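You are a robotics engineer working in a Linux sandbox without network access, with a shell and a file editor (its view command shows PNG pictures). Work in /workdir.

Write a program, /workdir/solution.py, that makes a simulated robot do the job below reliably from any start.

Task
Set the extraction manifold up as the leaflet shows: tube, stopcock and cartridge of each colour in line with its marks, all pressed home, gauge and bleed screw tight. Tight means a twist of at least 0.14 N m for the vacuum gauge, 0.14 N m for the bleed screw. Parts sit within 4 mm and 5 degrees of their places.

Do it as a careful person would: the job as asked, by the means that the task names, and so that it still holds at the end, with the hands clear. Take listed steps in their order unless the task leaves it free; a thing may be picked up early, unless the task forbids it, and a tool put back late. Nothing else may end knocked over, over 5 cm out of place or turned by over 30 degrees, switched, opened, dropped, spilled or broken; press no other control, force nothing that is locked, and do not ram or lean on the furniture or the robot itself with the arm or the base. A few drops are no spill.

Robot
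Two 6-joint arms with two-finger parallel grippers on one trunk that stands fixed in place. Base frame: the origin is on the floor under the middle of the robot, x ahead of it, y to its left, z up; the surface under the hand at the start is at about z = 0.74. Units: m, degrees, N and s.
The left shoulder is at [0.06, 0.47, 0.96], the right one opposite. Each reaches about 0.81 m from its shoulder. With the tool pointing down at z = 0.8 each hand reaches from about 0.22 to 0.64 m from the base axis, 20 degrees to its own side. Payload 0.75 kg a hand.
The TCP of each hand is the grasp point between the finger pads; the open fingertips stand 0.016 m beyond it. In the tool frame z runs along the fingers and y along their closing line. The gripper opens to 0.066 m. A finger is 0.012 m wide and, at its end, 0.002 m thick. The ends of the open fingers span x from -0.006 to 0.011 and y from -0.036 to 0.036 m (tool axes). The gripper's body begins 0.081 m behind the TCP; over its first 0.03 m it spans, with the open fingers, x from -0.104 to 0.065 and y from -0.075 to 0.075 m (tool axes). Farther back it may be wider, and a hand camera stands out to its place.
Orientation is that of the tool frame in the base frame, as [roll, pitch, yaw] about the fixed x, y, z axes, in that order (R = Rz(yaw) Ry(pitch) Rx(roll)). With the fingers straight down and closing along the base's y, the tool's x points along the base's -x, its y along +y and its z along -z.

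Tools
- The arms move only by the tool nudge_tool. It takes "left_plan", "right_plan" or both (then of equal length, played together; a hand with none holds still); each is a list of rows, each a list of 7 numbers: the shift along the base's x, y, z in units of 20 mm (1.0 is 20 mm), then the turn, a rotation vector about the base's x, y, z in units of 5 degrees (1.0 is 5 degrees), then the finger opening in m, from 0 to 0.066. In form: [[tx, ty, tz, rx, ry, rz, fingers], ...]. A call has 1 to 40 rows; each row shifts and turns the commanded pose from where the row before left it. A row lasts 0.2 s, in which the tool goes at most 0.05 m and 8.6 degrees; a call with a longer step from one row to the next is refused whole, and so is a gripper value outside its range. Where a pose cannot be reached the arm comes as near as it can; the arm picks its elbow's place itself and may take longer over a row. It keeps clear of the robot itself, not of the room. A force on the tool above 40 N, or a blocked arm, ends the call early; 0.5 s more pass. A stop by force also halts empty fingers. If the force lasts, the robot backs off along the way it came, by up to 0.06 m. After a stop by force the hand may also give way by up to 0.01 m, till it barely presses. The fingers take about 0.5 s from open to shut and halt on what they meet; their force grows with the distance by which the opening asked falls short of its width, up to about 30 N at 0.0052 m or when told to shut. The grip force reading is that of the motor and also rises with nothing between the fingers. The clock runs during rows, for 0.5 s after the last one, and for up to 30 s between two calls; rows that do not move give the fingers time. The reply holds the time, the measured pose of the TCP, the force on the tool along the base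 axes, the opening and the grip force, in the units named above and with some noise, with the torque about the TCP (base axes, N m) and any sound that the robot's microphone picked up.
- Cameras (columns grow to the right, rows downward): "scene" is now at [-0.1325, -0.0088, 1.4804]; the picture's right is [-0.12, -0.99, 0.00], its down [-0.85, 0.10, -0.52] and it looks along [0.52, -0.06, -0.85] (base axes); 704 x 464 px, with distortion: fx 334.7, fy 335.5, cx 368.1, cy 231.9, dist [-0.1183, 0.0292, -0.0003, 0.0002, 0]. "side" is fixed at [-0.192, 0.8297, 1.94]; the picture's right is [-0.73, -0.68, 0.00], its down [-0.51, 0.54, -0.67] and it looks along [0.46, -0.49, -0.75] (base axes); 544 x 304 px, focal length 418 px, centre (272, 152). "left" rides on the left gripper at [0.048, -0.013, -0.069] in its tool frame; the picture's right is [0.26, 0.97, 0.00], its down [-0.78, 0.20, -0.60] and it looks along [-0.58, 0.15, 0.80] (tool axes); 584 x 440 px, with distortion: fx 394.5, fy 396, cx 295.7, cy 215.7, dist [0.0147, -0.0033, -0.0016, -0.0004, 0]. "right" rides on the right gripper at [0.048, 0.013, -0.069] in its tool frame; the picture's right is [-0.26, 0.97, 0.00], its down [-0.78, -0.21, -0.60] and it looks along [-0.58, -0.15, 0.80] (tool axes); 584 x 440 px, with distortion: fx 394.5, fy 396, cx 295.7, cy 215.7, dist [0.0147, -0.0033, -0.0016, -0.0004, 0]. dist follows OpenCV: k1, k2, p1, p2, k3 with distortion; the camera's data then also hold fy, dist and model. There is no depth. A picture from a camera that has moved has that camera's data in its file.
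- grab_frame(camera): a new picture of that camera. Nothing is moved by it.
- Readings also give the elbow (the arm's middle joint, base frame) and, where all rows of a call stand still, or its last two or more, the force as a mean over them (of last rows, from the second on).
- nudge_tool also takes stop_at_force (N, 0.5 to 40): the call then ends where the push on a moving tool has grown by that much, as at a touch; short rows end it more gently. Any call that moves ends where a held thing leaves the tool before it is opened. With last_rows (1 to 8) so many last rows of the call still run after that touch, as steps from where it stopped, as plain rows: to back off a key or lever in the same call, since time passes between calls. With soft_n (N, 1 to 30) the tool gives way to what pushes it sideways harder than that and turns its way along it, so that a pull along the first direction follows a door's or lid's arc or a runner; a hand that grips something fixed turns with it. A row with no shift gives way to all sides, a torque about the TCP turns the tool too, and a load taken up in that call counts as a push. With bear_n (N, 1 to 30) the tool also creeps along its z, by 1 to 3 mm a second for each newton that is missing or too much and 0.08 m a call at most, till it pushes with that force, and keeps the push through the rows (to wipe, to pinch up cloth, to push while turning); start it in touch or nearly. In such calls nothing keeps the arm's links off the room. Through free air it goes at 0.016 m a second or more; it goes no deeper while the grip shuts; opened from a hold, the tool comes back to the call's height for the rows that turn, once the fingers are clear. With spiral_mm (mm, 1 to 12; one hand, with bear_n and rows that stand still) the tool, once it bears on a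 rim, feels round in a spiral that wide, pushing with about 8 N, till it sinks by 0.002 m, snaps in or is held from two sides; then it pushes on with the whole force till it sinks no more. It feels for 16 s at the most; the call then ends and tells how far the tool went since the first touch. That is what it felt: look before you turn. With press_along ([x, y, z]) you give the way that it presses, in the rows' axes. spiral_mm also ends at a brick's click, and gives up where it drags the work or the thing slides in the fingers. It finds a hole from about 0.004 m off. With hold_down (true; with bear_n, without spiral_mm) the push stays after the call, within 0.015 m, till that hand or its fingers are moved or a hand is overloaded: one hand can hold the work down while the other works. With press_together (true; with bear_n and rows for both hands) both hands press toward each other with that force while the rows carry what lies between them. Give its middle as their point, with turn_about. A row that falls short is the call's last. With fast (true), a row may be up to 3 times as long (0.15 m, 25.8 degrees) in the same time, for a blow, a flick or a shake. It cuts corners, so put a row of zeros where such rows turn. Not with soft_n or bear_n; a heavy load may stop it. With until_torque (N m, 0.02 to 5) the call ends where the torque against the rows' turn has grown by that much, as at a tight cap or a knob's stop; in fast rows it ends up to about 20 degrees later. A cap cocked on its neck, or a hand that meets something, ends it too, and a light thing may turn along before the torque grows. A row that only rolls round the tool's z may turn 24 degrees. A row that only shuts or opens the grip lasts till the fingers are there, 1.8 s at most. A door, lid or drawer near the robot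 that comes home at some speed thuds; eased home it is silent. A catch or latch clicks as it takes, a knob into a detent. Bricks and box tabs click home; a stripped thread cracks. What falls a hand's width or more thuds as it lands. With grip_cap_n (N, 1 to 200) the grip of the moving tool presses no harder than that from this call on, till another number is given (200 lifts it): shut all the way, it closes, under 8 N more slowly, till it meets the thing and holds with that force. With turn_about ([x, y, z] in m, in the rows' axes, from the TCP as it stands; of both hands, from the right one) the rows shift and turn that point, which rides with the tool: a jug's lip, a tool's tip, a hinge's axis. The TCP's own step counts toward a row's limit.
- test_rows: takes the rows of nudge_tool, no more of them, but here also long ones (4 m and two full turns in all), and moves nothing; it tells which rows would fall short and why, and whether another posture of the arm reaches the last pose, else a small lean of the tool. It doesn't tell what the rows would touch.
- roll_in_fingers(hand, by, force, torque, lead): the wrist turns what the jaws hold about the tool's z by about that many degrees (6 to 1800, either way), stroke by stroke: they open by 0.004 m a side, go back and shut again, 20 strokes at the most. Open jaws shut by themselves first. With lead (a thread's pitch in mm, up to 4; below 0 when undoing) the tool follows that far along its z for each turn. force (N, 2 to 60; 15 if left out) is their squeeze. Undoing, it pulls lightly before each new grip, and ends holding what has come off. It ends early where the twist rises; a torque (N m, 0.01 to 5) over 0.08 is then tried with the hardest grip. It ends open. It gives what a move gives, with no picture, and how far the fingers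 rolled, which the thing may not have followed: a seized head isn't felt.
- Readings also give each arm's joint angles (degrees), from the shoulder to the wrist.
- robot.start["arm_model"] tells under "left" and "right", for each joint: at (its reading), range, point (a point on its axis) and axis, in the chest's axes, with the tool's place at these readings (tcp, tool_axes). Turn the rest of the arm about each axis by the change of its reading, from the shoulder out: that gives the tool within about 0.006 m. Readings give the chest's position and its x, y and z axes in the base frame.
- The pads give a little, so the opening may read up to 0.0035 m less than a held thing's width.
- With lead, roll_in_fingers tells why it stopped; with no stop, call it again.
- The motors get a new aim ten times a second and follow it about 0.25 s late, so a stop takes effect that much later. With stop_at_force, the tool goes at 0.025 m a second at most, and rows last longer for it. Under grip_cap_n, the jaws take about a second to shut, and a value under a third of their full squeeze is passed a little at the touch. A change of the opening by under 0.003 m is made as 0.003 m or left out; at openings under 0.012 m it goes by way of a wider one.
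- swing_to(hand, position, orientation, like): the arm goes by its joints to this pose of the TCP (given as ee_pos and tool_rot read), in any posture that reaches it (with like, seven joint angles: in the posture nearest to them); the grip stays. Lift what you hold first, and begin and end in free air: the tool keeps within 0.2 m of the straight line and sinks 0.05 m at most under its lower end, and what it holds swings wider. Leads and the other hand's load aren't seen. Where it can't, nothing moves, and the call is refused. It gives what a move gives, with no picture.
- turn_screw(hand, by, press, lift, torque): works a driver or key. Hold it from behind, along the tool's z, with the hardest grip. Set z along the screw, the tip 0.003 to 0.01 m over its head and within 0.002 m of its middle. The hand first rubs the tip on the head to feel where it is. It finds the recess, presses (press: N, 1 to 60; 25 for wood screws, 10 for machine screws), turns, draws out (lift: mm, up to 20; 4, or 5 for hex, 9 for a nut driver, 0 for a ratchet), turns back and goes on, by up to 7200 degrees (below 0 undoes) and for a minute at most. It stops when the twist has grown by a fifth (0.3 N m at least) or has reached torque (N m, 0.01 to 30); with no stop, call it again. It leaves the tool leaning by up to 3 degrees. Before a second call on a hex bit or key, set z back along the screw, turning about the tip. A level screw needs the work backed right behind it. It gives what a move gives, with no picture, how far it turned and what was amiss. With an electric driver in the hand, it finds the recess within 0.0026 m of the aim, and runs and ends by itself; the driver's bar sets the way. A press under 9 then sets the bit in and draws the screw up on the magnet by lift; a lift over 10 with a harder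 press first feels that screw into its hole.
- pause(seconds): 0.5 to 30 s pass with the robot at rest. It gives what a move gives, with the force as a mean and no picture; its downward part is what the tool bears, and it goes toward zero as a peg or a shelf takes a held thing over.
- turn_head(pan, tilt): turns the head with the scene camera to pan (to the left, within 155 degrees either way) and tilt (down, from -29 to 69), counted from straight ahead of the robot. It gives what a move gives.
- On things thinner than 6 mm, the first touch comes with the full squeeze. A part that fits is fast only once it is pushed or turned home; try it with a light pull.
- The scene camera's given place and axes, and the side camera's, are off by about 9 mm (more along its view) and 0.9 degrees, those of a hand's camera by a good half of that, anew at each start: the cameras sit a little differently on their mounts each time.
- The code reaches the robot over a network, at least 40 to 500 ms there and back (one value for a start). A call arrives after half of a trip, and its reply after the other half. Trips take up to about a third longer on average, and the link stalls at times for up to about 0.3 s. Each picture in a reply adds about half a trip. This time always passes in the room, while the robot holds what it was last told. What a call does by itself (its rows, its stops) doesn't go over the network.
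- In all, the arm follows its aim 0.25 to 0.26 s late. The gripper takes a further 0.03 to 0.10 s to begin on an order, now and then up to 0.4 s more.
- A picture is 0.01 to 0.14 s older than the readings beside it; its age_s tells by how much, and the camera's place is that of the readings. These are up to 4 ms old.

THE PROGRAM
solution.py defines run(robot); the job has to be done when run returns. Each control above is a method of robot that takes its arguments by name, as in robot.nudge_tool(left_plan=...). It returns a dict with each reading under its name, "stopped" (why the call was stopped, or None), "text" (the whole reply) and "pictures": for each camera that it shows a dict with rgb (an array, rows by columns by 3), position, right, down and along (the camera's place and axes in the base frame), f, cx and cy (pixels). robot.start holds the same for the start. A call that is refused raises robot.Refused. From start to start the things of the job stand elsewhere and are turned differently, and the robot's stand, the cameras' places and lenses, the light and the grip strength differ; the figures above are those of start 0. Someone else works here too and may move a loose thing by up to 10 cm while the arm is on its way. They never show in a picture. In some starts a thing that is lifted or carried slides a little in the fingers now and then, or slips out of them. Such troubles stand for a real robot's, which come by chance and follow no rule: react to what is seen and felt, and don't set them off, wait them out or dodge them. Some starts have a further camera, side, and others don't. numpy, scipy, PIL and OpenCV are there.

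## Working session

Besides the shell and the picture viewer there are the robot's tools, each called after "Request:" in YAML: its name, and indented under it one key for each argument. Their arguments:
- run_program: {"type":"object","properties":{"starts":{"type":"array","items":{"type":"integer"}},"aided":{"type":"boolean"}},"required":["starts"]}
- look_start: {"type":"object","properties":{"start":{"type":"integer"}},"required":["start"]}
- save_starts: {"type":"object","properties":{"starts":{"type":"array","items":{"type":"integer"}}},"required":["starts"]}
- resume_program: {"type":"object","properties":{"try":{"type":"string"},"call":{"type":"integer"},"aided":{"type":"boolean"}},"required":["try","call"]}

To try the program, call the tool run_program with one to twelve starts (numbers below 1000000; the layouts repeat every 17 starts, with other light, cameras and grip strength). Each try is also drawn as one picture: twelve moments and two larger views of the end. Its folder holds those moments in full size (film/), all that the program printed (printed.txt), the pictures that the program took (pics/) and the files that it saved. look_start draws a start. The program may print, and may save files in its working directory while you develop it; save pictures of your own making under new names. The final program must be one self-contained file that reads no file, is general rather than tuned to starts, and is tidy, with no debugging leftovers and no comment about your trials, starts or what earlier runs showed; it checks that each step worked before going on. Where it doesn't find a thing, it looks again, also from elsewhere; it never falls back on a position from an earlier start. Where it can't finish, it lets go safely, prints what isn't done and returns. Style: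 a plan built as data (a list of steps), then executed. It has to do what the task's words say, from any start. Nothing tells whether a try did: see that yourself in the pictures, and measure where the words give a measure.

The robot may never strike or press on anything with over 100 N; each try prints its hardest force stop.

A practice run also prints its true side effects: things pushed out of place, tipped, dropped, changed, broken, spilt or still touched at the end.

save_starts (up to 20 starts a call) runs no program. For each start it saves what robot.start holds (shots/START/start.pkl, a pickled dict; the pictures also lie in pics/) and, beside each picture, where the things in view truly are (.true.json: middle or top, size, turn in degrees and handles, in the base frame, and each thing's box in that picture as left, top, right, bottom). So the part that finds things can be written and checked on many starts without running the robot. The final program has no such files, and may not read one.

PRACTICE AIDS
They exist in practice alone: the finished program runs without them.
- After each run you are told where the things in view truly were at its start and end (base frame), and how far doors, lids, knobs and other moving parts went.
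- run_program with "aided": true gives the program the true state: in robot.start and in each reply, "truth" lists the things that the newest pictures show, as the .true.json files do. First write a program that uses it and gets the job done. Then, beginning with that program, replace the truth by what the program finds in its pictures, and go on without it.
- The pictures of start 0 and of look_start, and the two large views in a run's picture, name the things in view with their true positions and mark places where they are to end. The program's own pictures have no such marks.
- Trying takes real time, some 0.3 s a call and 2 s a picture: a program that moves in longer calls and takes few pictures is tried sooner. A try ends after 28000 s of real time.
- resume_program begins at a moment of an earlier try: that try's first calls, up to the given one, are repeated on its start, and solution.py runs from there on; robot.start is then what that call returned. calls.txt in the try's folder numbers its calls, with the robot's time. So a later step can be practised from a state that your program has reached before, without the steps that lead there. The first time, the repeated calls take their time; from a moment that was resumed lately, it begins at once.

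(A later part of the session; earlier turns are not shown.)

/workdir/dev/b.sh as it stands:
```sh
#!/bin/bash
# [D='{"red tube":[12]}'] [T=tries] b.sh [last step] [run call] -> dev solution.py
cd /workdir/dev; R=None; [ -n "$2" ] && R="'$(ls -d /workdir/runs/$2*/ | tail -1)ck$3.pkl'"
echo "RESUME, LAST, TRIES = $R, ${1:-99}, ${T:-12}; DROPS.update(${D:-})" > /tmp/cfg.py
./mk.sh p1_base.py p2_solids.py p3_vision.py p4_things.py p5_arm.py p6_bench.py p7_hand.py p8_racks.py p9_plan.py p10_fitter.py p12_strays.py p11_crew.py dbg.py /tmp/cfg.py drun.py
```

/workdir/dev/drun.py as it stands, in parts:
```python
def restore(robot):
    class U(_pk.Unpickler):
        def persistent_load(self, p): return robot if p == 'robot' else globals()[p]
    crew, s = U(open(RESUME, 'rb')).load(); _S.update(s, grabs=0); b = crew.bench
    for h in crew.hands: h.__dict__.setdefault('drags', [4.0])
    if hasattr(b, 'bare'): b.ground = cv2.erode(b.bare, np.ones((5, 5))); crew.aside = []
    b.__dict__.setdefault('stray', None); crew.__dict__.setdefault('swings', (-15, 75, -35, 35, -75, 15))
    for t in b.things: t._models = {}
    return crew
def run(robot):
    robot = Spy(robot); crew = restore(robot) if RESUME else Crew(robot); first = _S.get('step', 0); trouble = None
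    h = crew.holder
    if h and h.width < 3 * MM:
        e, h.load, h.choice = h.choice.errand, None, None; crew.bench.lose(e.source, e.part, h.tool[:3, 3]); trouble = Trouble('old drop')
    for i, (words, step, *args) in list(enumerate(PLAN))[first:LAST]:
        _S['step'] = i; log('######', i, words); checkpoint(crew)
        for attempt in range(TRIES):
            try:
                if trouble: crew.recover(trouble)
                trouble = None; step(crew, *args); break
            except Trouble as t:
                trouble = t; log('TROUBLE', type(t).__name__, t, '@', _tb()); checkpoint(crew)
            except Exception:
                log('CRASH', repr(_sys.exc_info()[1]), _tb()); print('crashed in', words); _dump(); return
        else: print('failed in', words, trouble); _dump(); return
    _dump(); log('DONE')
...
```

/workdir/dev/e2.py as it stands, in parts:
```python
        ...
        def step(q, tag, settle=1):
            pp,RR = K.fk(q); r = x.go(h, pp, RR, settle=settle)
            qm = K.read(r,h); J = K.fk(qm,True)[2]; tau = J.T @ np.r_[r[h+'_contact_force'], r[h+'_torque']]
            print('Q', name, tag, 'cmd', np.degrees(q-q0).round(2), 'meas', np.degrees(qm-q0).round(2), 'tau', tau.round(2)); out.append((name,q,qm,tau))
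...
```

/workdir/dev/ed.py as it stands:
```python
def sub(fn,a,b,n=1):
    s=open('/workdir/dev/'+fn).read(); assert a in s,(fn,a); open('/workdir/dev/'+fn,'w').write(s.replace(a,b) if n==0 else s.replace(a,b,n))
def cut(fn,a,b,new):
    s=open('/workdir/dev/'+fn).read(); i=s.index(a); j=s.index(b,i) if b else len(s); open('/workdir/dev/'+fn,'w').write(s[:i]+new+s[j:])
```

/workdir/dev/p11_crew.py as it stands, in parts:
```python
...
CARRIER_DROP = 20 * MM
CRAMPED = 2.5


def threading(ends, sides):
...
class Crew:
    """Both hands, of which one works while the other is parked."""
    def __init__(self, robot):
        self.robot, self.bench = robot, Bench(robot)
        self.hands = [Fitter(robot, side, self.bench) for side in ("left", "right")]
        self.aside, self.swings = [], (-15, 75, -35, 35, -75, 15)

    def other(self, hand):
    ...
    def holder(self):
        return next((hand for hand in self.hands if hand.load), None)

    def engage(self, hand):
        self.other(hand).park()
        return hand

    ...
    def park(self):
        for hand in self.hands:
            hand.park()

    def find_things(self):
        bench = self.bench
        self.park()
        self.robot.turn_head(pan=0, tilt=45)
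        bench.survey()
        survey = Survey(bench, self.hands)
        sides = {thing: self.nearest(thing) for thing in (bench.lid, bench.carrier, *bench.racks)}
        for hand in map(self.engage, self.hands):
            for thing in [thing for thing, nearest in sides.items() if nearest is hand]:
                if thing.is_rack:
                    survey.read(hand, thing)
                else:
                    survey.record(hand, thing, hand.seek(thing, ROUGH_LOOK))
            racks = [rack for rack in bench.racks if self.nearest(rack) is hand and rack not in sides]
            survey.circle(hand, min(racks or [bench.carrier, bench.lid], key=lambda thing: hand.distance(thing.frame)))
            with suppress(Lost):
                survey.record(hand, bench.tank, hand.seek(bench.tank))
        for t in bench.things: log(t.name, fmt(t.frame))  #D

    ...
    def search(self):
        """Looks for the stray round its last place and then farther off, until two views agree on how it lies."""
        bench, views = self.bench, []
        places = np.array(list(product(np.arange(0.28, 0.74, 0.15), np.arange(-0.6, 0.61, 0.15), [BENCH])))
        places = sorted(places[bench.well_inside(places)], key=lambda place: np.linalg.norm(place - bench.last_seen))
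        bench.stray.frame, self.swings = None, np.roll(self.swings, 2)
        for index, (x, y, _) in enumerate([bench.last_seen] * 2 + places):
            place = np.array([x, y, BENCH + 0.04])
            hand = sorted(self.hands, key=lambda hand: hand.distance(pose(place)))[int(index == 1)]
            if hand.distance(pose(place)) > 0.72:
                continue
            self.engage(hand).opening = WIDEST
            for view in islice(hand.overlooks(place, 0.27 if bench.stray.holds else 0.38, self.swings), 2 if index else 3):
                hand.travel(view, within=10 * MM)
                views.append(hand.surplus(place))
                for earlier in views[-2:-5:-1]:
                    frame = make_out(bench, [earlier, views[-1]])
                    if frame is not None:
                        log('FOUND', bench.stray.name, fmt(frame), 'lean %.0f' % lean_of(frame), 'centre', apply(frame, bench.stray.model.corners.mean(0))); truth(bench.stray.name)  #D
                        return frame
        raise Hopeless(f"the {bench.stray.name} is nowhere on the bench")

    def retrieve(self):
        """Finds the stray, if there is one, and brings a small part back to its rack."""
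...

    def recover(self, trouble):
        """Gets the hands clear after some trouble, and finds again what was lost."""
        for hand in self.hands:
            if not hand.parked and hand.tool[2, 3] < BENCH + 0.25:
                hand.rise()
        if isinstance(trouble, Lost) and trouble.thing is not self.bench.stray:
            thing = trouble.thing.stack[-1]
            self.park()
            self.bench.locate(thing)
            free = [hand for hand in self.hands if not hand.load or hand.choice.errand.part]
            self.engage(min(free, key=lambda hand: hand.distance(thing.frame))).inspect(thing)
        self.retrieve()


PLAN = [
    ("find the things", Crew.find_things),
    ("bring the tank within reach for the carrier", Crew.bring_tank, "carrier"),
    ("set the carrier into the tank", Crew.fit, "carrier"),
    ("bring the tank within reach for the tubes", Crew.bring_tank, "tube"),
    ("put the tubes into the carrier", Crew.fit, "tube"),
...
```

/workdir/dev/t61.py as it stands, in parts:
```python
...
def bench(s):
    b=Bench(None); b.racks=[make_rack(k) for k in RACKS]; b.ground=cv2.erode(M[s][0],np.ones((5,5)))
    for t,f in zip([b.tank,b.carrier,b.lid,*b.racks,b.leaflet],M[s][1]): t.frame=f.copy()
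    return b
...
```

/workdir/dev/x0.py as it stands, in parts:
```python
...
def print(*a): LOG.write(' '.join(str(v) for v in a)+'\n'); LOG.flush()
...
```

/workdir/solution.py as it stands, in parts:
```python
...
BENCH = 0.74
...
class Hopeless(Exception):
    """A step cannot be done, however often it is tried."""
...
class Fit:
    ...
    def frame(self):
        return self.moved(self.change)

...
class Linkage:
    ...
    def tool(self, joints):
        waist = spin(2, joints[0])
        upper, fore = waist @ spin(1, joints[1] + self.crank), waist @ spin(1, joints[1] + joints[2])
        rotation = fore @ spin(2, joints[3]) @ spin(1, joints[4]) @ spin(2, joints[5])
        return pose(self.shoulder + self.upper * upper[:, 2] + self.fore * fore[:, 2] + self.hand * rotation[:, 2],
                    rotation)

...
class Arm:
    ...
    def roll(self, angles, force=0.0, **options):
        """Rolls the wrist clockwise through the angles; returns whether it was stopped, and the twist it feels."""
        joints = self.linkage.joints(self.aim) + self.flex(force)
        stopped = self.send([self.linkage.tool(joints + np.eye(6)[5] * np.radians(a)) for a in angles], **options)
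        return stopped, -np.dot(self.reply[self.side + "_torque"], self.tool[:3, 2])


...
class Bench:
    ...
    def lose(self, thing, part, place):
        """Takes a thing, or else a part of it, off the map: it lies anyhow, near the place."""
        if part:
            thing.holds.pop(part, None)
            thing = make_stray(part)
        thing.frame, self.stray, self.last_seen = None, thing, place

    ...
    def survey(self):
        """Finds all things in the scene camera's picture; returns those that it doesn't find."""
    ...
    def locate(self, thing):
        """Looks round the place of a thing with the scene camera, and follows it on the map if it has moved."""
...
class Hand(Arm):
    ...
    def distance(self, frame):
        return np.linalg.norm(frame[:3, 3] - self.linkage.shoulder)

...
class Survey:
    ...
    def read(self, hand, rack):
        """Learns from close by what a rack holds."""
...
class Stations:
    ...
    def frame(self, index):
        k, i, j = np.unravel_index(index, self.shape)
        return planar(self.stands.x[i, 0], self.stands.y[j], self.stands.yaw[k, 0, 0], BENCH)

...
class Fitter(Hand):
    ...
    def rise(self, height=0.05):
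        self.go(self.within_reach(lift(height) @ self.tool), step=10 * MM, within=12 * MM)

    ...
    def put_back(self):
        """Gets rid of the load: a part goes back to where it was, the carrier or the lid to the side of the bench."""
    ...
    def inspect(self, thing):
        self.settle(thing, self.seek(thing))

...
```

View /tmp/a.png

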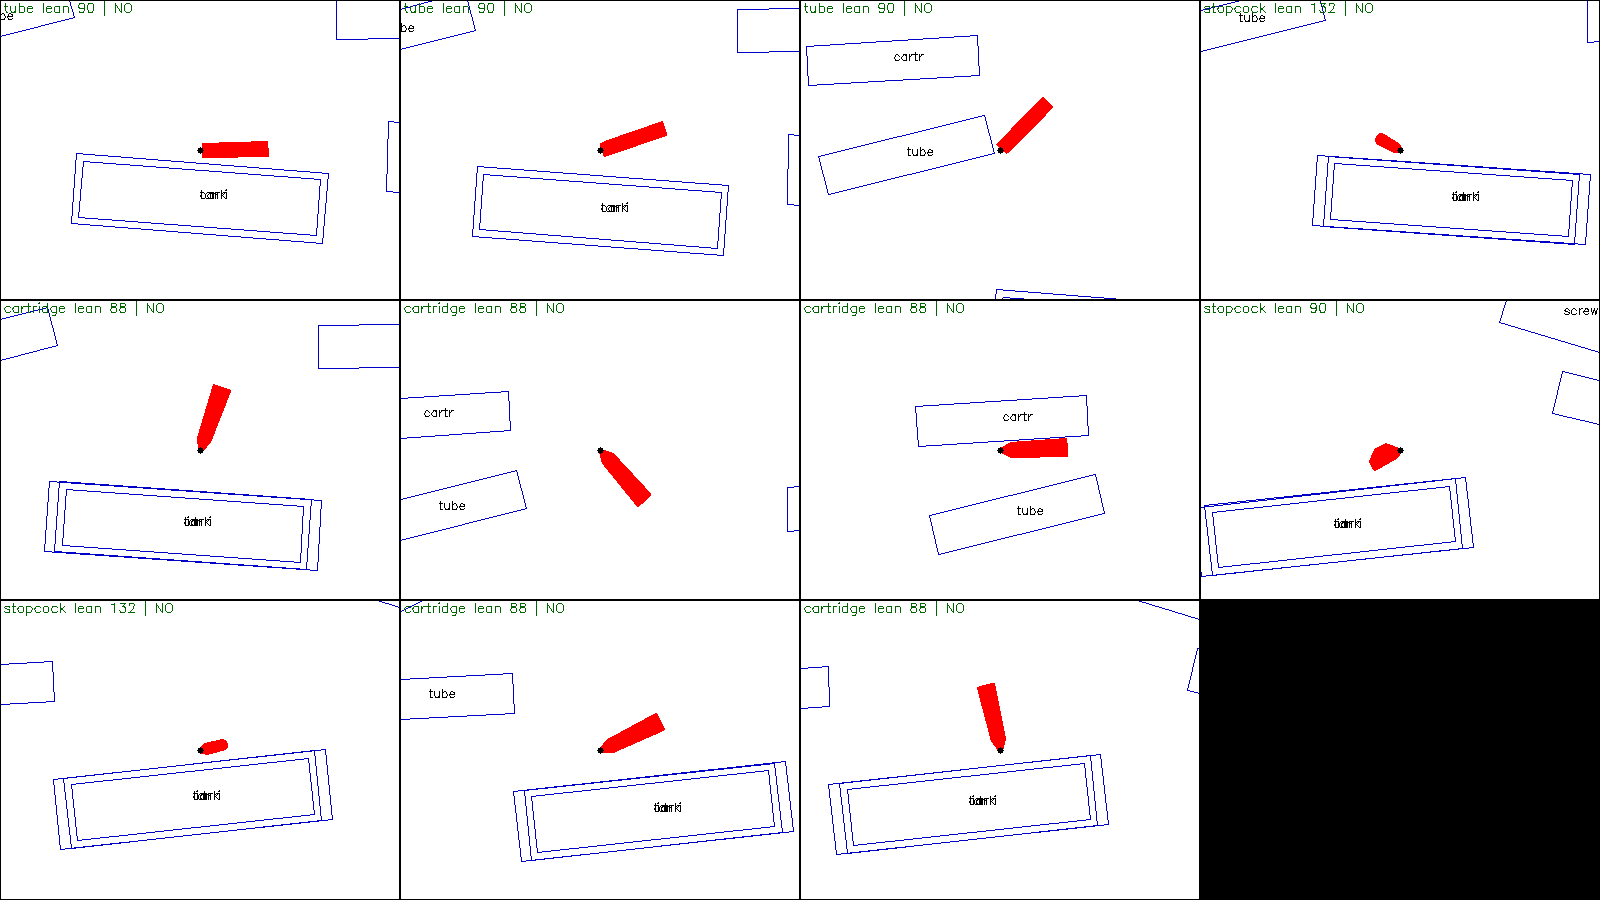

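```bash
cd /workdir/dev; cat mk.sh s.sh; cat > /tmp/e.py <<'E'
from ed import *
sub('p11_crew.py','''        self.aside, self.swings = [], (-15, 75, -35, 35, -75, 15)
''','''        self.aside, self.mapped = [], False
        # Each new look round starts from another side.
        self.gazes, self.swings = [(0, 45), (8, 49), (-8, 42)], [-15, 75, -35, 35, -75, 15]
''')
sub('p11_crew.py','''        self.robot.turn_head(pan=0, tilt=45)
        bench.survey()
''','''        (pan, tilt), self.gazes = self.gazes[0], self.gazes[1:] + self.gazes[:1]
        self.robot.turn_head(pan=pan, tilt=tilt)
        bench.survey()
''')
sub('p11_crew.py','''        for t in bench.things: log''','''        self.mapped = True
        for t in bench.things: log''')
sub('p11_crew.py','np.roll(self.swings, 2)','self.swings[-2:] + self.swings[:-2]')
cut('p11_crew.py','    def recover(self, trouble):','PLAN = [','''    def find_again(self, thing):
        """Looks for a thing that is not in its place, first with the scene camera and then from close by."""
        self.park()
        self.bench.locate(thing)
        free = [hand for hand in self.hands if not hand.load or hand.choice.errand.part]
        try:
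            self.engage(min(free, key=lambda hand: hand.distance(thing.frame))).inspect(thing)
        except Lost:
            if self.holder or thing.stack not in ([self.bench.carrier], [self.bench.lid]):
                raise
            self.bench.lose(thing, None, thing.frame[:3, 3])

    def get_clear(self):
        for hand in self.hands:
            if not hand.parked and hand.tool[2, 3] < BENCH + 0.25:
                hand.rise()

    def recover(self, trouble):
        """Gets the hands clear after some trouble, and finds again what was lost."""
        self.get_clear()
        if self.mapped and isinstance(trouble, Lost) and trouble.thing is not self.bench.stray:
            self.find_again(trouble.thing.stack[-1])
        self.retrieve()

    def persist(self, step, *arguments):
        """Does a step; after any trouble it puts things in order and takes the step up again."""
        trouble = None
        for _ in range(TRIES):
            try:
                if trouble:
                    self.recover(trouble)
                return step(self, *arguments)
            except (Trouble, ValueError, self.robot.Refused) as met:
                trouble = met
                print(f"Trying again: {trouble}")
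        raise Hopeless(trouble)

    def give_up(self):
        """Sets down whatever is held, and takes the hands away."""
        for action in (self.get_clear, *[lambda: self.holder and self.holder.put_back()] * 2, self.get_clear, self.park):
            with suppress(Trouble, ValueError, self.robot.Refused):
                action()


''')
sub('p11_crew.py','CRAMPED = 2.5\n','CRAMPED = 2.5\nTRIES = 12\n')
open('p13_run.py','w').write('''def run(robot):
    crew = Crew(robot)
    for index, (words, step, *arguments) in enumerate(PLAN):
        try:
            crew.persist(step, *arguments)
        except Hopeless as reason:
            crew.give_up()
            print(f"Giving up: {reason}. Not done:", "; ".join(words for words, *_ in PLAN[index:-1]))
            return
        print(f"Done: {words}")
''')
sub('drun.py',"crew.__dict__.setdefault('swings', (-15, 75, -35, 35, -75, 15))","crew.swings = list(getattr(crew, 'swings', (-15, 75, -35, 35, -75, 15))); crew.__dict__.setdefault('mapped', True)")
E
PYTHONPATH=. python /tmp/e.py; ./b.sh; python -c "
import ast;ast.parse(open('/workdir/solution.py').read())"
```

```text
#!/bin/bash
# mk.sh parts... -> solution.py
cd /workdir/dev; python - "$@" <<'P'
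import sys
open('/workdir/solution.py','w').write('\n\n\n'.join(open(p).read().strip('\n') for p in sys.argv[1:])+'\n')
P
python -m py_compile /workdir/solution.py
#!/bin/bash
# s.sh run-prefix : short summary of every start of a run
for d in /workdir/runs/$1*/; do echo "== $(basename $d)"; grep -E "${2:-TROUBLE|CRASH|DONE|SNAP|NIP|stopped|thud|crack|MOVE}" $d/log.txt | grep -v 'torque grew' | sed -E 's/ +/ /g; s/\[ /[/g; s/ [0-9]+s\]/]/; s/\|-?0.0 -?0.0//g; s/ 740.0//g' | cut -c1-${W:-200}; done
```

Request:
run_program:
  starts: [69,71,76,80,68,70,72,73,74,75,77,78]
  aided: true

```text
start 69: the program crashed; ended at 0 s after 0 calls; force stops 0; side effects: none; picture: runs/043_start69/film.png
truly, at the start (base frame, m): manifold tank middle [0.61, -0.089, 0.787], turned 119.0 degrees; tube carrier middle [0.443, 0.08, 0.782], turned -90.0 degrees; manifold lid middle [0.438, -0.398, 0.765], turned -84.0 degrees; red collection tube middle [0.55, 0.176, 0.781], turned -119.0 degrees; yellow collection tube middle [0.603, 0.273, 0.781], turned -119.0 degrees; green collection tube middle [0.532, 0.143, 0.781], turned -119.0 degrees; blue collection tube middle [0.585, 0.241, 0.781], turned -119.0 degrees; purple collection tube middle [0.567, 0.208, 0.781], turned -119.0 degrees; red stopcock middle [0.56, -0.404, 0.766], turned -77.0 degrees; red cartridge middle [0.68, 0.251, 0.781], turned -82.0 degrees; yellow stopcock middle [0.568, -0.44, 0.766], turned -77.0 degrees; yellow cartridge middle [0.696, 0.141, 0.781], turned -82.0 degrees; green stopcock middle [0.543, -0.332, 0.766], turned -77.0 degrees; green cartridge middle [0.685, 0.214, 0.781], turned -82.0 degrees; blue stopcock middle [0.577, -0.476, 0.766], turned -77.0 degrees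; blue cartridge middle [0.675, 0.287, 0.781], turned -82.0 degrees
truly, at the end (base frame, m): manifold tank middle [0.61, -0.089, 0.787], turned 119.0 degrees; tube carrier middle [0.443, 0.08, 0.782], turned -90.0 degrees; manifold lid middle [0.438, -0.398, 0.765], turned -84.0 degrees; red collection tube middle [0.55, 0.176, 0.781], turned -119.0 degrees; yellow collection tube middle [0.603, 0.273, 0.781], turned -119.0 degrees; green collection tube middle [0.532, 0.143, 0.781], turned -119.0 degrees; blue collection tube middle [0.585, 0.241, 0.781], turned -119.0 degrees; purple collection tube middle [0.567, 0.208, 0.781], turned -119.0 degrees; red stopcock middle [0.56, -0.404, 0.766], turned -77.0 degrees; red cartridge middle [0.68, 0.251, 0.781], turned -82.0 degrees; yellow stopcock middle [0.568, -0.44, 0.766], turned -77.0 degrees; yellow cartridge middle [0.696, 0.141, 0.781], turned -82.0 degrees; green stopcock middle [0.543, -0.332, 0.766], turned -77.0 degrees; green cartridge middle [0.685, 0.214, 0.781], turned -82.0 degrees; blue stopcock middle [0.577, -0.476, 0.766], turned -77.0 degrees; blue cartridge middle [0.675, 0.287, 0.781], turned -82.0 degrees
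Traceback (most recent call last):
  File "solution.py", line 2764, in run
    _S['step'] = i; log('######', i, words); checkpoint(crew)
                                             ^^^^^^^^^^
NameError: name 'checkpoint' is not defined. Did you mean: 'breakpoint'?

start 71: the program crashed; ended at 0 s after 0 calls; force stops 0; side effects: none; picture: runs/043_start71/film.png
truly, at the start (base frame, m): manifold tank middle [0.423, 0.066, 0.787], turned 169.0 degrees; tube carrier middle [0.314, 0.318, 0.782], turned -91.0 degrees; manifold lid middle [0.345, -0.202, 0.765], turned 80.0 degrees; red collection tube middle [0.409, 0.211, 0.781], turned -92.0 degrees; yellow collection tube middle [0.414, 0.322, 0.781], turned -92.0 degrees; green collection tube middle [0.408, 0.174, 0.781], turned -92.0 degrees; blue collection tube middle [0.412, 0.285, 0.781], turned -92.0 degrees; purple collection tube middle [0.411, 0.248, 0.781], turned -92.0 degrees; red stopcock middle [0.473, -0.22, 0.766], turned -88.0 degrees; red cartridge middle [0.547, 0.323, 0.781], turned -102.0 degrees; yellow stopcock middle [0.475, -0.257, 0.766], turned -88.0 degrees; yellow cartridge middle [0.524, 0.214, 0.781], turned -102.0 degrees; green stopcock middle [0.471, -0.146, 0.766], turned -88.0 degrees; green cartridge middle [0.539, 0.287, 0.781], turned -102.0 degrees; blue stopcock middle [0.476, -0.294, 0.766], turned -88.0 degrees; blue cartridge middle [0.555, 0.359, 0.781], turned -102.0 degrees
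truly, at the end (base frame, m): manifold tank middle [0.423, 0.066, 0.787], turned 169.0 degrees; tube carrier middle [0.314, 0.318, 0.782], turned -91.0 degrees; manifold lid middle [0.345, -0.202, 0.765], turned 80.0 degrees; red collection tube middle [0.409, 0.211, 0.781], turned -92.0 degrees; yellow collection tube middle [0.414, 0.322, 0.781], turned -92.0 degrees; green collection tube middle [0.408, 0.174, 0.781], turned -92.0 degrees; blue collection tube middle [0.412, 0.285, 0.781], turned -92.0 degrees; purple collection tube middle [0.411, 0.248, 0.781], turned -92.0 degrees; red stopcock middle [0.473, -0.22, 0.766], turned -88.0 degrees; red cartridge middle [0.547, 0.323, 0.781], turned -102.0 degrees; yellow stopcock middle [0.475, -0.257, 0.766], turned -88.0 degrees; yellow cartridge middle [0.524, 0.214, 0.781], turned -102.0 degrees; green stopcock middle [0.471, -0.146, 0.766], turned -88.0 degrees; green cartridge middle [0.539, 0.287, 0.781], turned -102.0 degrees; blue stopcock middle [0.476, -0.294, 0.766], turned -88.0 degrees; blue cartridge middle [0.555, 0.359, 0.781], turned -102.0 degrees
Traceback (most recent call last):
  File "solution.py", line 2764, in run
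    _S['step'] = i; log('######', i, words); checkpoint(crew)
                                             ^^^^^^^^^^
NameError: name 'checkpoint' is not defined. Did you mean: 'breakpoint'?

start 76: the program crashed; ended at 0 s after 0 calls; force stops 0; side effects: none; picture: runs/043_start76/film.png
truly, at the start (base frame, m): manifold tank middle [0.579, -0.027, 0.787], turned -70.0 degrees; tube carrier middle [0.392, 0.092, 0.782], turned 76.0 degrees; manifold lid middle [0.398, -0.257, 0.765], turned -93.0 degrees; red collection tube middle [0.533, 0.259, 0.781], turned -79.0 degrees; yellow collection tube middle [0.512, 0.368, 0.781], turned -79.0 degrees; green collection tube middle [0.54, 0.223, 0.781], turned -79.0 degrees; blue collection tube middle [0.519, 0.332, 0.781], turned -79.0 degrees; purple collection tube middle [0.526, 0.295, 0.781], turned -79.0 degrees; red stopcock middle [0.491, -0.336, 0.766], turned -89.0 degrees; red cartridge middle [0.634, 0.292, 0.781], turned -80.0 degrees; yellow stopcock middle [0.491, -0.373, 0.766], turned -89.0 degrees; yellow cartridge middle [0.654, 0.182, 0.781], turned -80.0 degrees; green stopcock middle [0.49, -0.262, 0.766], turned -89.0 degrees; green cartridge middle [0.64, 0.255, 0.781], turned -80.0 degrees; blue stopcock middle [0.492, -0.41, 0.766], turned -89.0 degrees; blue cartridge middle [0.627, 0.328, 0.781], turned -80.0 degrees
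truly, at the end (base frame, m): manifold tank middle [0.579, -0.027, 0.787], turned -70.0 degrees; tube carrier middle [0.392, 0.092, 0.782], turned 76.0 degrees; manifold lid middle [0.398, -0.257, 0.765], turned -93.0 degrees; red collection tube middle [0.533, 0.259, 0.781], turned -79.0 degrees; yellow collection tube middle [0.512, 0.368, 0.781], turned -79.0 degrees; green collection tube middle [0.54, 0.223, 0.781], turned -79.0 degrees; blue collection tube middle [0.519, 0.332, 0.781], turned -79.0 degrees; purple collection tube middle [0.526, 0.295, 0.781], turned -79.0 degrees; red stopcock middle [0.491, -0.336, 0.766], turned -89.0 degrees; red cartridge middle [0.634, 0.292, 0.781], turned -80.0 degrees; yellow stopcock middle [0.491, -0.373, 0.766], turned -89.0 degrees; yellow cartridge middle [0.654, 0.182, 0.781], turned -80.0 degrees; green stopcock middle [0.49, -0.262, 0.766], turned -89.0 degrees; green cartridge middle [0.64, 0.255, 0.781], turned -80.0 degrees; blue stopcock middle [0.492, -0.41, 0.766], turned -89.0 degrees; blue cartridge middle [0.627, 0.328, 0.781], turned -80.0 degrees
Traceback (most recent call last):
  File "solution.py", line 2764, in run
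    _S['step'] = i; log('######', i, words); checkpoint(crew)
                                             ^^^^^^^^^^
NameError: name 'checkpoint' is not defined. Did you mean: 'breakpoint'?

start 80: the program crashed; ended at 0 s after 0 calls; force stops 0; side effects: none; picture: runs/043_start80/film.png
truly, at the start (base frame, m): manifold tank middle [0.507, 0.029, 0.787], turned -110.0 degrees; tube carrier middle [0.332, 0.316, 0.782], turned -90.0 degrees; manifold lid middle [0.328, -0.173, 0.765], turned -104.0 degrees; red collection tube middle [0.456, 0.272, 0.781], turned -90.0 degrees; yellow collection tube middle [0.456, 0.383, 0.781], turned -90.0 degrees; green collection tube middle [0.455, 0.235, 0.781], turned -90.0 degrees; blue collection tube middle [0.456, 0.346, 0.781], turned -90.0 degrees; purple collection tube middle [0.456, 0.309, 0.781], turned -90.0 degrees; red stopcock middle [0.456, -0.232, 0.766], turned -89.0 degrees; red cartridge middle [0.518, 0.33, 0.781], turned -90.0 degrees; yellow stopcock middle [0.457, -0.269, 0.766], turned -89.0 degrees; yellow cartridge middle [0.517, 0.219, 0.781], turned -90.0 degrees; green stopcock middle [0.455, -0.158, 0.766], turned -89.0 degrees; green cartridge middle [0.518, 0.293, 0.781], turned -90.0 degrees; blue stopcock middle [0.458, -0.306, 0.766], turned -89.0 degrees; blue cartridge middle [0.518, 0.367, 0.781], turned -90.0 degrees
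truly, at the end (base frame, m): manifold tank middle [0.507, 0.029, 0.787], turned -110.0 degrees; tube carrier middle [0.332, 0.316, 0.782], turned -90.0 degrees; manifold lid middle [0.328, -0.173, 0.765], turned -104.0 degrees; red collection tube middle [0.456, 0.272, 0.781], turned -90.0 degrees; yellow collection tube middle [0.456, 0.383, 0.781], turned -90.0 degrees; green collection tube middle [0.455, 0.235, 0.781], turned -90.0 degrees; blue collection tube middle [0.456, 0.346, 0.781], turned -90.0 degrees; purple collection tube middle [0.456, 0.309, 0.781], turned -90.0 degrees; red stopcock middle [0.456, -0.232, 0.766], turned -89.0 degrees; red cartridge middle [0.518, 0.33, 0.781], turned -90.0 degrees; yellow stopcock middle [0.457, -0.269, 0.766], turned -89.0 degrees; yellow cartridge middle [0.517, 0.219, 0.781], turned -90.0 degrees; green stopcock middle [0.455, -0.158, 0.766], turned -89.0 degrees; green cartridge middle [0.518, 0.293, 0.781], turned -90.0 degrees; blue stopcock middle [0.458, -0.306, 0.766], turned -89.0 degrees; blue cartridge middle [0.518, 0.367, 0.781], turned -90.0 degrees
Traceback (most recent call last):
  File "solution.py", line 2764, in run
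    _S['step'] = i; log('######', i, words); checkpoint(crew)
                                             ^^^^^^^^^^
NameError: name 'checkpoint' is not defined. Did you mean: 'breakpoint'?

start 68: the program crashed; ended at 0 s after 0 calls; force stops 0; side effects: none; picture: runs/043_start68/film.png
truly, at the start (base frame, m): manifold tank middle [0.427, -0.066, 0.787], turned -105.0 degrees; tube carrier middle [0.434, 0.249, 0.782], turned -80.0 degrees; manifold lid middle [0.406, -0.397, 0.765], turned -91.0 degrees; red collection tube middle [0.574, 0.169, 0.781], turned -76.0 degrees; yellow collection tube middle [0.547, 0.277, 0.781], turned -76.0 degrees; green collection tube middle [0.582, 0.133, 0.781], turned -76.0 degrees; blue collection tube middle [0.556, 0.241, 0.781], turned -76.0 degrees; purple collection tube middle [0.565, 0.205, 0.781], turned -76.0 degrees; red stopcock middle [0.56, -0.278, 0.766], turned -90.0 degrees; red cartridge middle [0.666, 0.256, 0.781], turned -86.0 degrees; yellow stopcock middle [0.56, -0.315, 0.766], turned -90.0 degrees; yellow cartridge middle [0.673, 0.146, 0.781], turned -86.0 degrees; green stopcock middle [0.56, -0.204, 0.766], turned -90.0 degrees; green cartridge middle [0.668, 0.219, 0.781], turned -86.0 degrees; blue stopcock middle [0.561, -0.352, 0.766], turned -90.0 degrees; blue cartridge middle [0.664, 0.293, 0.781], turned -86.0 degrees
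truly, at the end (base frame, m): manifold tank middle [0.427, -0.066, 0.787], turned -105.0 degrees; tube carrier middle [0.434, 0.249, 0.782], turned -80.0 degrees; manifold lid middle [0.406, -0.397, 0.765], turned -91.0 degrees; red collection tube middle [0.574, 0.169, 0.781], turned -76.0 degrees; yellow collection tube middle [0.547, 0.277, 0.781], turned -76.0 degrees; green collection tube middle [0.582, 0.133, 0.781], turned -76.0 degrees; blue collection tube middle [0.556, 0.241, 0.781], turned -76.0 degrees; purple collection tube middle [0.565, 0.205, 0.781], turned -76.0 degrees; red stopcock middle [0.56, -0.278, 0.766], turned -90.0 degrees; red cartridge middle [0.666, 0.256, 0.781], turned -86.0 degrees; yellow stopcock middle [0.56, -0.315, 0.766], turned -90.0 degrees; yellow cartridge middle [0.673, 0.146, 0.781], turned -86.0 degrees; green stopcock middle [0.56, -0.204, 0.766], turned -90.0 degrees; green cartridge middle [0.668, 0.219, 0.781], turned -86.0 degrees; blue stopcock middle [0.561, -0.352, 0.766], turned -90.0 degrees; blue cartridge middle [0.664, 0.293, 0.781], turned -86.0 degrees
Traceback (most recent call last):
  File "solution.py", line 2764, in run
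    _S['step'] = i; log('######', i, words); checkpoint(crew)
                                             ^^^^^^^^^^
NameError: name 'checkpoint' is not defined. Did you mean: 'breakpoint'?

start 70: the program crashed; ended at 0 s after 0 calls; force stops 0; side effects: none; picture: runs/043_start70/film.png
truly, at the start (base frame, m): manifold tank middle [0.387, -0.079, 0.787], turned -160.0 degrees; tube carrier middle [0.265, 0.291, 0.782], turned -86.0 degrees; manifold lid middle [0.296, -0.337, 0.765], turned -88.0 degrees; red collection tube middle [0.419, 0.253, 0.781], turned -63.0 degrees; yellow collection tube middle [0.37, 0.352, 0.781], turned -63.0 degrees; green collection tube middle [0.436, 0.22, 0.781], turned -63.0 degrees; blue collection tube middle [0.386, 0.319, 0.781], turned -63.0 degrees; purple collection tube middle [0.403, 0.286, 0.781], turned -63.0 degrees; red stopcock middle [0.41, -0.357, 0.766], turned -96.0 degrees; red cartridge middle [0.515, 0.328, 0.781], turned -87.0 degrees; yellow stopcock middle [0.405, -0.394, 0.766], turned -96.0 degrees; yellow cartridge middle [0.521, 0.217, 0.781], turned -87.0 degrees; green stopcock middle [0.418, -0.283, 0.766], turned -96.0 degrees; green cartridge middle [0.517, 0.291, 0.781], turned -87.0 degrees; blue stopcock middle [0.401, -0.431, 0.766], turned -96.0 degrees; blue cartridge middle [0.513, 0.365, 0.781], turned -87.0 degrees
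truly, at the end (base frame, m): manifold tank middle [0.387, -0.079, 0.787], turned -160.0 degrees; tube carrier middle [0.265, 0.291, 0.782], turned -86.0 degrees; manifold lid middle [0.296, -0.337, 0.765], turned -88.0 degrees; red collection tube middle [0.419, 0.253, 0.781], turned -63.0 degrees; yellow collection tube middle [0.37, 0.352, 0.781], turned -63.0 degrees; green collection tube middle [0.436, 0.22, 0.781], turned -63.0 degrees; blue collection tube middle [0.386, 0.319, 0.781], turned -63.0 degrees; purple collection tube middle [0.403, 0.286, 0.781], turned -63.0 degrees; red stopcock middle [0.41, -0.357, 0.766], turned -96.0 degrees; red cartridge middle [0.515, 0.328, 0.781], turned -87.0 degrees; yellow stopcock middle [0.405, -0.394, 0.766], turned -96.0 degrees; yellow cartridge middle [0.521, 0.217, 0.781], turned -87.0 degrees; green stopcock middle [0.418, -0.283, 0.766], turned -96.0 degrees; green cartridge middle [0.517, 0.291, 0.781], turned -87.0 degrees; blue stopcock middle [0.401, -0.431, 0.766], turned -96.0 degrees; blue cartridge middle [0.513, 0.365, 0.781], turned -87.0 degrees
Traceback (most recent call last):
  File "solution.py", line 2764, in run
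    _S['step'] = i; log('######', i, words); checkpoint(crew)
                                             ^^^^^^^^^^
NameError: name 'checkpoint' is not defined. Did you mean: 'breakpoint'?

start 72: the program crashed; ended at 0 s after 0 calls; force stops 0; side effects: none; picture: runs/043_start72/film.png
truly, at the start (base frame, m): manifold tank middle [0.464, -0.133, 0.787], turned -93.0 degrees; tube carrier middle [0.326, 0.245, 0.782], turned -97.0 degrees; manifold lid middle [0.302, -0.445, 0.765], turned -96.0 degrees; red collection tube middle [0.435, 0.142, 0.781], turned -85.0 degrees; yellow collection tube middle [0.424, 0.253, 0.781], turned -85.0 degrees; green collection tube middle [0.438, 0.105, 0.781], turned -85.0 degrees; blue collection tube middle [0.428, 0.216, 0.781], turned -85.0 degrees; purple collection tube middle [0.431, 0.179, 0.781], turned -85.0 degrees; red stopcock middle [0.434, -0.413, 0.766], turned -95.0 degrees; red cartridge middle [0.532, 0.189, 0.781], turned -105.0 degrees; yellow stopcock middle [0.431, -0.45, 0.766], turned -95.0 degrees; yellow cartridge middle [0.503, 0.082, 0.781], turned -105.0 degrees; green stopcock middle [0.44, -0.339, 0.766], turned -95.0 degrees; green cartridge middle [0.523, 0.154, 0.781], turned -105.0 degrees; blue stopcock middle [0.428, -0.487, 0.766], turned -95.0 degrees; blue cartridge middle [0.542, 0.225, 0.781], turned -105.0 degrees
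truly, at the end (base frame, m): manifold tank middle [0.464, -0.133, 0.787], turned -93.0 degrees; tube carrier middle [0.326, 0.245, 0.782], turned -97.0 degrees; manifold lid middle [0.302, -0.445, 0.765], turned -96.0 degrees; red collection tube middle [0.435, 0.142, 0.781], turned -85.0 degrees; yellow collection tube middle [0.424, 0.253, 0.781], turned -85.0 degrees; green collection tube middle [0.438, 0.105, 0.781], turned -85.0 degrees; blue collection tube middle [0.428, 0.216, 0.781], turned -85.0 degrees; purple collection tube middle [0.431, 0.179, 0.781], turned -85.0 degrees; red stopcock middle [0.434, -0.413, 0.766], turned -95.0 degrees; red cartridge middle [0.532, 0.189, 0.781], turned -105.0 degrees; yellow stopcock middle [0.431, -0.45, 0.766], turned -95.0 degrees; yellow cartridge middle [0.503, 0.082, 0.781], turned -105.0 degrees; green stopcock middle [0.44, -0.339, 0.766], turned -95.0 degrees; green cartridge middle [0.523, 0.154, 0.781], turned -105.0 degrees; blue stopcock middle [0.428, -0.487, 0.766], turned -95.0 degrees; blue cartridge middle [0.542, 0.225, 0.781], turned -105.0 degrees
Traceback (most recent call last):
  File "solution.py", line 2764, in run
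    _S['step'] = i; log('######', i, words); checkpoint(crew)
                                             ^^^^^^^^^^
NameError: name 'checkpoint' is not defined. Did you mean: 'breakpoint'?

start 73: the program crashed; ended at 0 s after 0 calls; force stops 0; side effects: none; picture: runs/043_start73/film.png
truly, at the start (base frame, m): manifold tank middle [0.524, -0.037, 0.787], turned 7.0 degrees; tube carrier middle [0.383, 0.399, 0.782], turned 87.0 degrees; manifold lid middle [0.374, -0.279, 0.765], turned -89.0 degrees; red collection tube middle [0.486, 0.253, 0.781], turned -82.0 degrees; yellow collection tube middle [0.47, 0.363, 0.781], turned -82.0 degrees; green collection tube middle [0.491, 0.216, 0.781], turned -82.0 degrees; blue collection tube middle [0.475, 0.326, 0.781], turned -82.0 degrees; purple collection tube middle [0.48, 0.289, 0.781], turned -82.0 degrees; red stopcock middle [0.516, -0.275, 0.766], turned -96.0 degrees; red cartridge middle [0.658, 0.359, 0.781], turned -89.0 degrees; yellow stopcock middle [0.512, -0.312, 0.766], turned -96.0 degrees; yellow cartridge middle [0.66, 0.248, 0.781], turned -89.0 degrees; green stopcock middle [0.524, -0.201, 0.766], turned -96.0 degrees; green cartridge middle [0.659, 0.322, 0.781], turned -89.0 degrees; blue stopcock middle [0.508, -0.348, 0.766], turned -96.0 degrees; blue cartridge middle [0.658, 0.396, 0.781], turned -89.0 degrees
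truly, at the end (base frame, m): manifold tank middle [0.524, -0.037, 0.787], turned 7.0 degrees; tube carrier middle [0.383, 0.399, 0.782], turned 87.0 degrees; manifold lid middle [0.374, -0.279, 0.765], turned -89.0 degrees; red collection tube middle [0.486, 0.253, 0.781], turned -82.0 degrees; yellow collection tube middle [0.47, 0.363, 0.781], turned -82.0 degrees; green collection tube middle [0.491, 0.216, 0.781], turned -82.0 degrees; blue collection tube middle [0.475, 0.326, 0.781], turned -82.0 degrees; purple collection tube middle [0.48, 0.289, 0.781], turned -82.0 degrees; red stopcock middle [0.516, -0.275, 0.766], turned -96.0 degrees; red cartridge middle [0.658, 0.359, 0.781], turned -89.0 degrees; yellow stopcock middle [0.512, -0.312, 0.766], turned -96.0 degrees; yellow cartridge middle [0.66, 0.248, 0.781], turned -89.0 degrees; green stopcock middle [0.524, -0.201, 0.766], turned -96.0 degrees; green cartridge middle [0.659, 0.322, 0.781], turned -89.0 degrees; blue stopcock middle [0.508, -0.348, 0.766], turned -96.0 degrees; blue cartridge middle [0.658, 0.396, 0.781], turned -89.0 degrees
Traceback (most recent call last):
  File "solution.py", line 2764, in run
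    _S['step'] = i; log('######', i, words); checkpoint(crew)
                                             ^^^^^^^^^^
NameError: name 'checkpoint' is not defined. Did you mean: 'breakpoint'?

start 74: the program crashed; ended at 0 s after 0 calls; force stops 0; side effects: none; picture: runs/043_start74/film.png
truly, at the start (base frame, m): manifold tank middle [0.491, -0.054, 0.787], turned -105.0 degrees; tube carrier middle [0.298, 0.302, 0.782], turned -95.0 degrees; manifold lid middle [0.283, -0.06, 0.765], turned 95.0 degrees; red collection tube middle [0.399, 0.226, 0.781], turned -101.0 degrees; yellow collection tube middle [0.419, 0.335, 0.781], turned -101.0 degrees; green collection tube middle [0.392, 0.189, 0.781], turned -101.0 degrees; blue collection tube middle [0.412, 0.298, 0.781], turned -101.0 degrees; purple collection tube middle [0.406, 0.262, 0.781], turned -101.0 degrees; red stopcock middle [0.391, -0.343, 0.766], turned -87.0 degrees; red cartridge middle [0.521, 0.257, 0.781], turned -68.0 degrees; yellow stopcock middle [0.393, -0.38, 0.766], turned -87.0 degrees; yellow cartridge middle [0.563, 0.155, 0.781], turned -68.0 degrees; green stopcock middle [0.388, -0.269, 0.766], turned -87.0 degrees; green cartridge middle [0.535, 0.223, 0.781], turned -68.0 degrees; blue stopcock middle [0.395, -0.417, 0.766], turned -87.0 degrees; blue cartridge middle [0.507, 0.292, 0.781], turned -68.0 degrees
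truly, at the end (base frame, m): manifold tank middle [0.491, -0.054, 0.787], turned -105.0 degrees; tube carrier middle [0.298, 0.302, 0.782], turned -95.0 degrees; manifold lid middle [0.283, -0.06, 0.765], turned 95.0 degrees; red collection tube middle [0.399, 0.226, 0.781], turned -101.0 degrees; yellow collection tube middle [0.419, 0.335, 0.781], turned -101.0 degrees; green collection tube middle [0.392, 0.189, 0.781], turned -101.0 degrees; blue collection tube middle [0.412, 0.298, 0.781], turned -101.0 degrees; purple collection tube middle [0.406, 0.262, 0.781], turned -101.0 degrees; red stopcock middle [0.391, -0.343, 0.766], turned -87.0 degrees; red cartridge middle [0.521, 0.257, 0.781], turned -68.0 degrees; yellow stopcock middle [0.393, -0.38, 0.766], turned -87.0 degrees; yellow cartridge middle [0.563, 0.155, 0.781], turned -68.0 degrees; green stopcock middle [0.388, -0.269, 0.766], turned -87.0 degrees; green cartridge middle [0.535, 0.223, 0.781], turned -68.0 degrees; blue stopcock middle [0.395, -0.417, 0.766], turned -87.0 degrees; blue cartridge middle [0.507, 0.292, 0.781], turned -68.0 degrees
Traceback (most recent call last):
  File "solution.py", line 2764, in run
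    _S['step'] = i; log('######', i, words); checkpoint(crew)
                                             ^^^^^^^^^^
NameError: name 'checkpoint' is not defined. Did you mean: 'breakpoint'?

start 75: the program crashed; ended at 0 s after 0 calls; force stops 0; side effects: none; picture: runs/043_start75/film.png
truly, at the start (base frame, m): manifold tank middle [0.515, -0.019, 0.787], turned -50.0 degrees; tube carrier middle [0.38, 0.275, 0.782], turned 88.0 degrees; manifold lid middle [0.403, -0.314, 0.765], turned -91.0 degrees; red collection tube middle [0.505, 0.198, 0.781], turned -88.0 degrees; yellow collection tube middle [0.501, 0.309, 0.781], turned -88.0 degrees; green collection tube middle [0.507, 0.161, 0.781], turned -88.0 degrees; blue collection tube middle [0.502, 0.272, 0.781], turned -88.0 degrees; purple collection tube middle [0.504, 0.235, 0.781], turned -88.0 degrees; red stopcock middle [0.499, -0.349, 0.766], turned -103.0 degrees; red cartridge middle [0.61, 0.294, 0.781], turned -65.0 degrees; yellow stopcock middle [0.491, -0.386, 0.766], turned -103.0 degrees; yellow cartridge middle [0.656, 0.193, 0.781], turned -65.0 degrees; green stopcock middle [0.515, -0.277, 0.766], turned -103.0 degrees; green cartridge middle [0.625, 0.26, 0.781], turned -65.0 degrees; blue stopcock middle [0.483, -0.422, 0.766], turned -103.0 degrees; blue cartridge middle [0.594, 0.328, 0.781], turned -65.0 degrees
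truly, at the end (base frame, m): manifold tank middle [0.515, -0.019, 0.787], turned -50.0 degrees; tube carrier middle [0.38, 0.275, 0.782], turned 88.0 degrees; manifold lid middle [0.403, -0.314, 0.765], turned -91.0 degrees; red collection tube middle [0.505, 0.198, 0.781], turned -88.0 degrees; yellow collection tube middle [0.501, 0.309, 0.781], turned -88.0 degrees; green collection tube middle [0.507, 0.161, 0.781], turned -88.0 degrees; blue collection tube middle [0.502, 0.272, 0.781], turned -88.0 degrees; purple collection tube middle [0.504, 0.235, 0.781], turned -88.0 degrees; red stopcock middle [0.499, -0.349, 0.766], turned -103.0 degrees; red cartridge middle [0.61, 0.294, 0.781], turned -65.0 degrees; yellow stopcock middle [0.491, -0.386, 0.766], turned -103.0 degrees; yellow cartridge middle [0.656, 0.193, 0.781], turned -65.0 degrees; green stopcock middle [0.515, -0.277, 0.766], turned -103.0 degrees; green cartridge middle [0.625, 0.26, 0.781], turned -65.0 degrees; blue stopcock middle [0.483, -0.422, 0.766], turned -103.0 degrees; blue cartridge middle [0.594, 0.328, 0.781], turned -65.0 degrees
Traceback (most recent call last):
  File "solution.py", line 2764, in run
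    _S['step'] = i; log('######', i, words); checkpoint(crew)
                                             ^^^^^^^^^^
NameError: name 'checkpoint' is not defined. Did you mean: 'breakpoint'?

start 77: the program crashed; ended at 0 s after 0 calls; force stops 0; side effects: none; picture: runs/043_start77/film.png
truly, at the start (base frame, m): manifold tank middle [0.428, -0.029, 0.787], turned -113.0 degrees; tube carrier middle [0.254, 0.256, 0.782], turned -89.0 degrees; manifold lid middle [0.245, -0.306, 0.765], turned -93.0 degrees; red collection tube middle [0.333, 0.25, 0.781], turned -96.0 degrees; yellow collection tube middle [0.345, 0.361, 0.781], turned -96.0 degrees; green collection tube middle [0.329, 0.214, 0.781], turned -96.0 degrees; blue collection tube middle [0.341, 0.324, 0.781], turned -96.0 degrees; purple collection tube middle [0.337, 0.287, 0.781], turned -96.0 degrees; red stopcock middle [0.353, -0.287, 0.766], turned -88.0 degrees; red cartridge middle [0.432, 0.294, 0.781], turned -100.0 degrees; yellow stopcock middle [0.354, -0.324, 0.766], turned -88.0 degrees; yellow cartridge middle [0.413, 0.185, 0.781], turned -100.0 degrees; green stopcock middle [0.35, -0.213, 0.766], turned -88.0 degrees; green cartridge middle [0.425, 0.258, 0.781], turned -100.0 degrees; blue stopcock middle [0.356, -0.361, 0.766], turned -88.0 degrees; blue cartridge middle [0.438, 0.33, 0.781], turned -100.0 degrees
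truly, at the end (base frame, m): manifold tank middle [0.428, -0.029, 0.787], turned -113.0 degrees; tube carrier middle [0.254, 0.256, 0.782], turned -89.0 degrees; manifold lid middle [0.245, -0.306, 0.765], turned -93.0 degrees; red collection tube middle [0.333, 0.25, 0.781], turned -96.0 degrees; yellow collection tube middle [0.345, 0.361, 0.781], turned -96.0 degrees; green collection tube middle [0.329, 0.214, 0.781], turned -96.0 degrees; blue collection tube middle [0.341, 0.324, 0.781], turned -96.0 degrees; purple collection tube middle [0.337, 0.287, 0.781], turned -96.0 degrees; red stopcock middle [0.353, -0.287, 0.766], turned -88.0 degrees; red cartridge middle [0.432, 0.294, 0.781], turned -100.0 degrees; yellow stopcock middle [0.354, -0.324, 0.766], turned -88.0 degrees; yellow cartridge middle [0.413, 0.185, 0.781], turned -100.0 degrees; green stopcock middle [0.35, -0.213, 0.766], turned -88.0 degrees; green cartridge middle [0.425, 0.258, 0.781], turned -100.0 degrees; blue stopcock middle [0.356, -0.361, 0.766], turned -88.0 degrees; blue cartridge middle [0.438, 0.33, 0.781], turned -100.0 degrees
Traceback (most recent call last):
  File "solution.py", line 2764, in run
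    _S['step'] = i; log('######', i, words); checkpoint(crew)
                                             ^^^^^^^^^^
NameError: name 'checkpoint' is not defined. Did you mean: 'breakpoint'?

start 78: the program crashed; ended at 0 s after 0 calls; force stops 0; side effects: none; picture: runs/043_start78/film.png
truly, at the start (base frame, m): manifold tank middle [0.459, -0.129, 0.787], turned 168.0 degrees; tube carrier middle [0.275, 0.111, 0.782], turned 76.0 degrees; manifold lid middle [0.288, -0.394, 0.765], turned -83.0 degrees; red collection tube middle [0.376, 0.154, 0.781], turned -91.0 degrees; yellow collection tube middle [0.378, 0.265, 0.781], turned -91.0 degrees; green collection tube middle [0.376, 0.117, 0.781], turned -91.0 degrees; blue collection tube middle [0.377, 0.228, 0.781], turned -91.0 degrees; purple collection tube middle [0.377, 0.191, 0.781], turned -91.0 degrees; red stopcock middle [0.394, -0.314, 0.766], turned -87.0 degrees; red cartridge middle [0.534, 0.247, 0.781], turned -75.0 degrees; yellow stopcock middle [0.395, -0.351, 0.766], turned -87.0 degrees; yellow cartridge middle [0.563, 0.14, 0.781], turned -75.0 degrees; green stopcock middle [0.39, -0.24, 0.766], turned -87.0 degrees; green cartridge middle [0.544, 0.211, 0.781], turned -75.0 degrees; blue stopcock middle [0.397, -0.388, 0.766], turned -87.0 degrees; blue cartridge middle [0.524, 0.282, 0.781], turned -75.0 degrees
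truly, at the end (base frame, m): manifold tank middle [0.459, -0.129, 0.787], turned 168.0 degrees; tube carrier middle [0.275, 0.111, 0.782], turned 76.0 degrees; manifold lid middle [0.288, -0.394, 0.765], turned -83.0 degrees; red collection tube middle [0.376, 0.154, 0.781], turned -91.0 degrees; yellow collection tube middle [0.378, 0.265, 0.781], turned -91.0 degrees; green collection tube middle [0.376, 0.117, 0.781], turned -91.0 degrees; blue collection tube middle [0.377, 0.228, 0.781], turned -91.0 degrees; purple collection tube middle [0.377, 0.191, 0.781], turned -91.0 degrees; red stopcock middle [0.394, -0.314, 0.766], turned -87.0 degrees; red cartridge middle [0.534, 0.247, 0.781], turned -75.0 degrees; yellow stopcock middle [0.395, -0.351, 0.766], turned -87.0 degrees; yellow cartridge middle [0.563, 0.14, 0.781], turned -75.0 degrees; green stopcock middle [0.39, -0.24, 0.766], turned -87.0 degrees; green cartridge middle [0.544, 0.211, 0.781], turned -75.0 degrees; blue stopcock middle [0.397, -0.388, 0.766], turned -87.0 degrees; blue cartridge middle [0.524, 0.282, 0.781], turned -75.0 degrees
Traceback (most recent call last):
  File "solution.py", line 2764, in run
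    _S['step'] = i; log('######', i, words); checkpoint(crew)
                                             ^^^^^^^^^^
NameError: name 'checkpoint' is not defined. Did you mean: 'breakpoint'?
```

```bash
cd /workdir/dev; diff bak10/dbg.py dbg.py | grep '^<' | cut -c1-220; cat > names.py <<'E'
import sys,dis,builtins,types
src=open(sys.argv[1]).read(); code=compile(src,'s','exec'); defined=set(dir(builtins)); used={}
def walk(c,top):
    for i in dis.get_instructions(c):
        if i.opname=='STORE_GLOBAL' or i.opname=='STORE_NAME': defined.add(i.argval)
        if i.opname in('LOAD_GLOBAL','LOAD_NAME'): used.setdefault(i.argval,i.positions.lineno)
    for k in c.co_consts:
        if isinstance(k,types.CodeType): walk(k,False)
walk(code,True)
bad={k:v for k,v in used.items() if k not in defined}
if bad: print('UNDEFINED',bad); sys.exit(1)
E
echo 'python names.py /workdir/solution.py' >> mk.sh; ./b.sh
```

```text
<     if 'read_rack' not in who: _REC.append(dict(n=picture.n, k=_S['grabs'] - 1, call=_S['calls'], who=who, frame=picture.frame.copy(), bench=picture.bench, model=model, others=others, guess=guess, a=a, kw=k, result=sel
<         if any(n in t['name'] for n in names): log('   TRUE', t['name'], *[t.get(k) for k in ('centre', 'yaw', 'tilt', 'foot_top_z')])
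UNDEFINED {'checkpoint': 2472, '_P': 2777}
```

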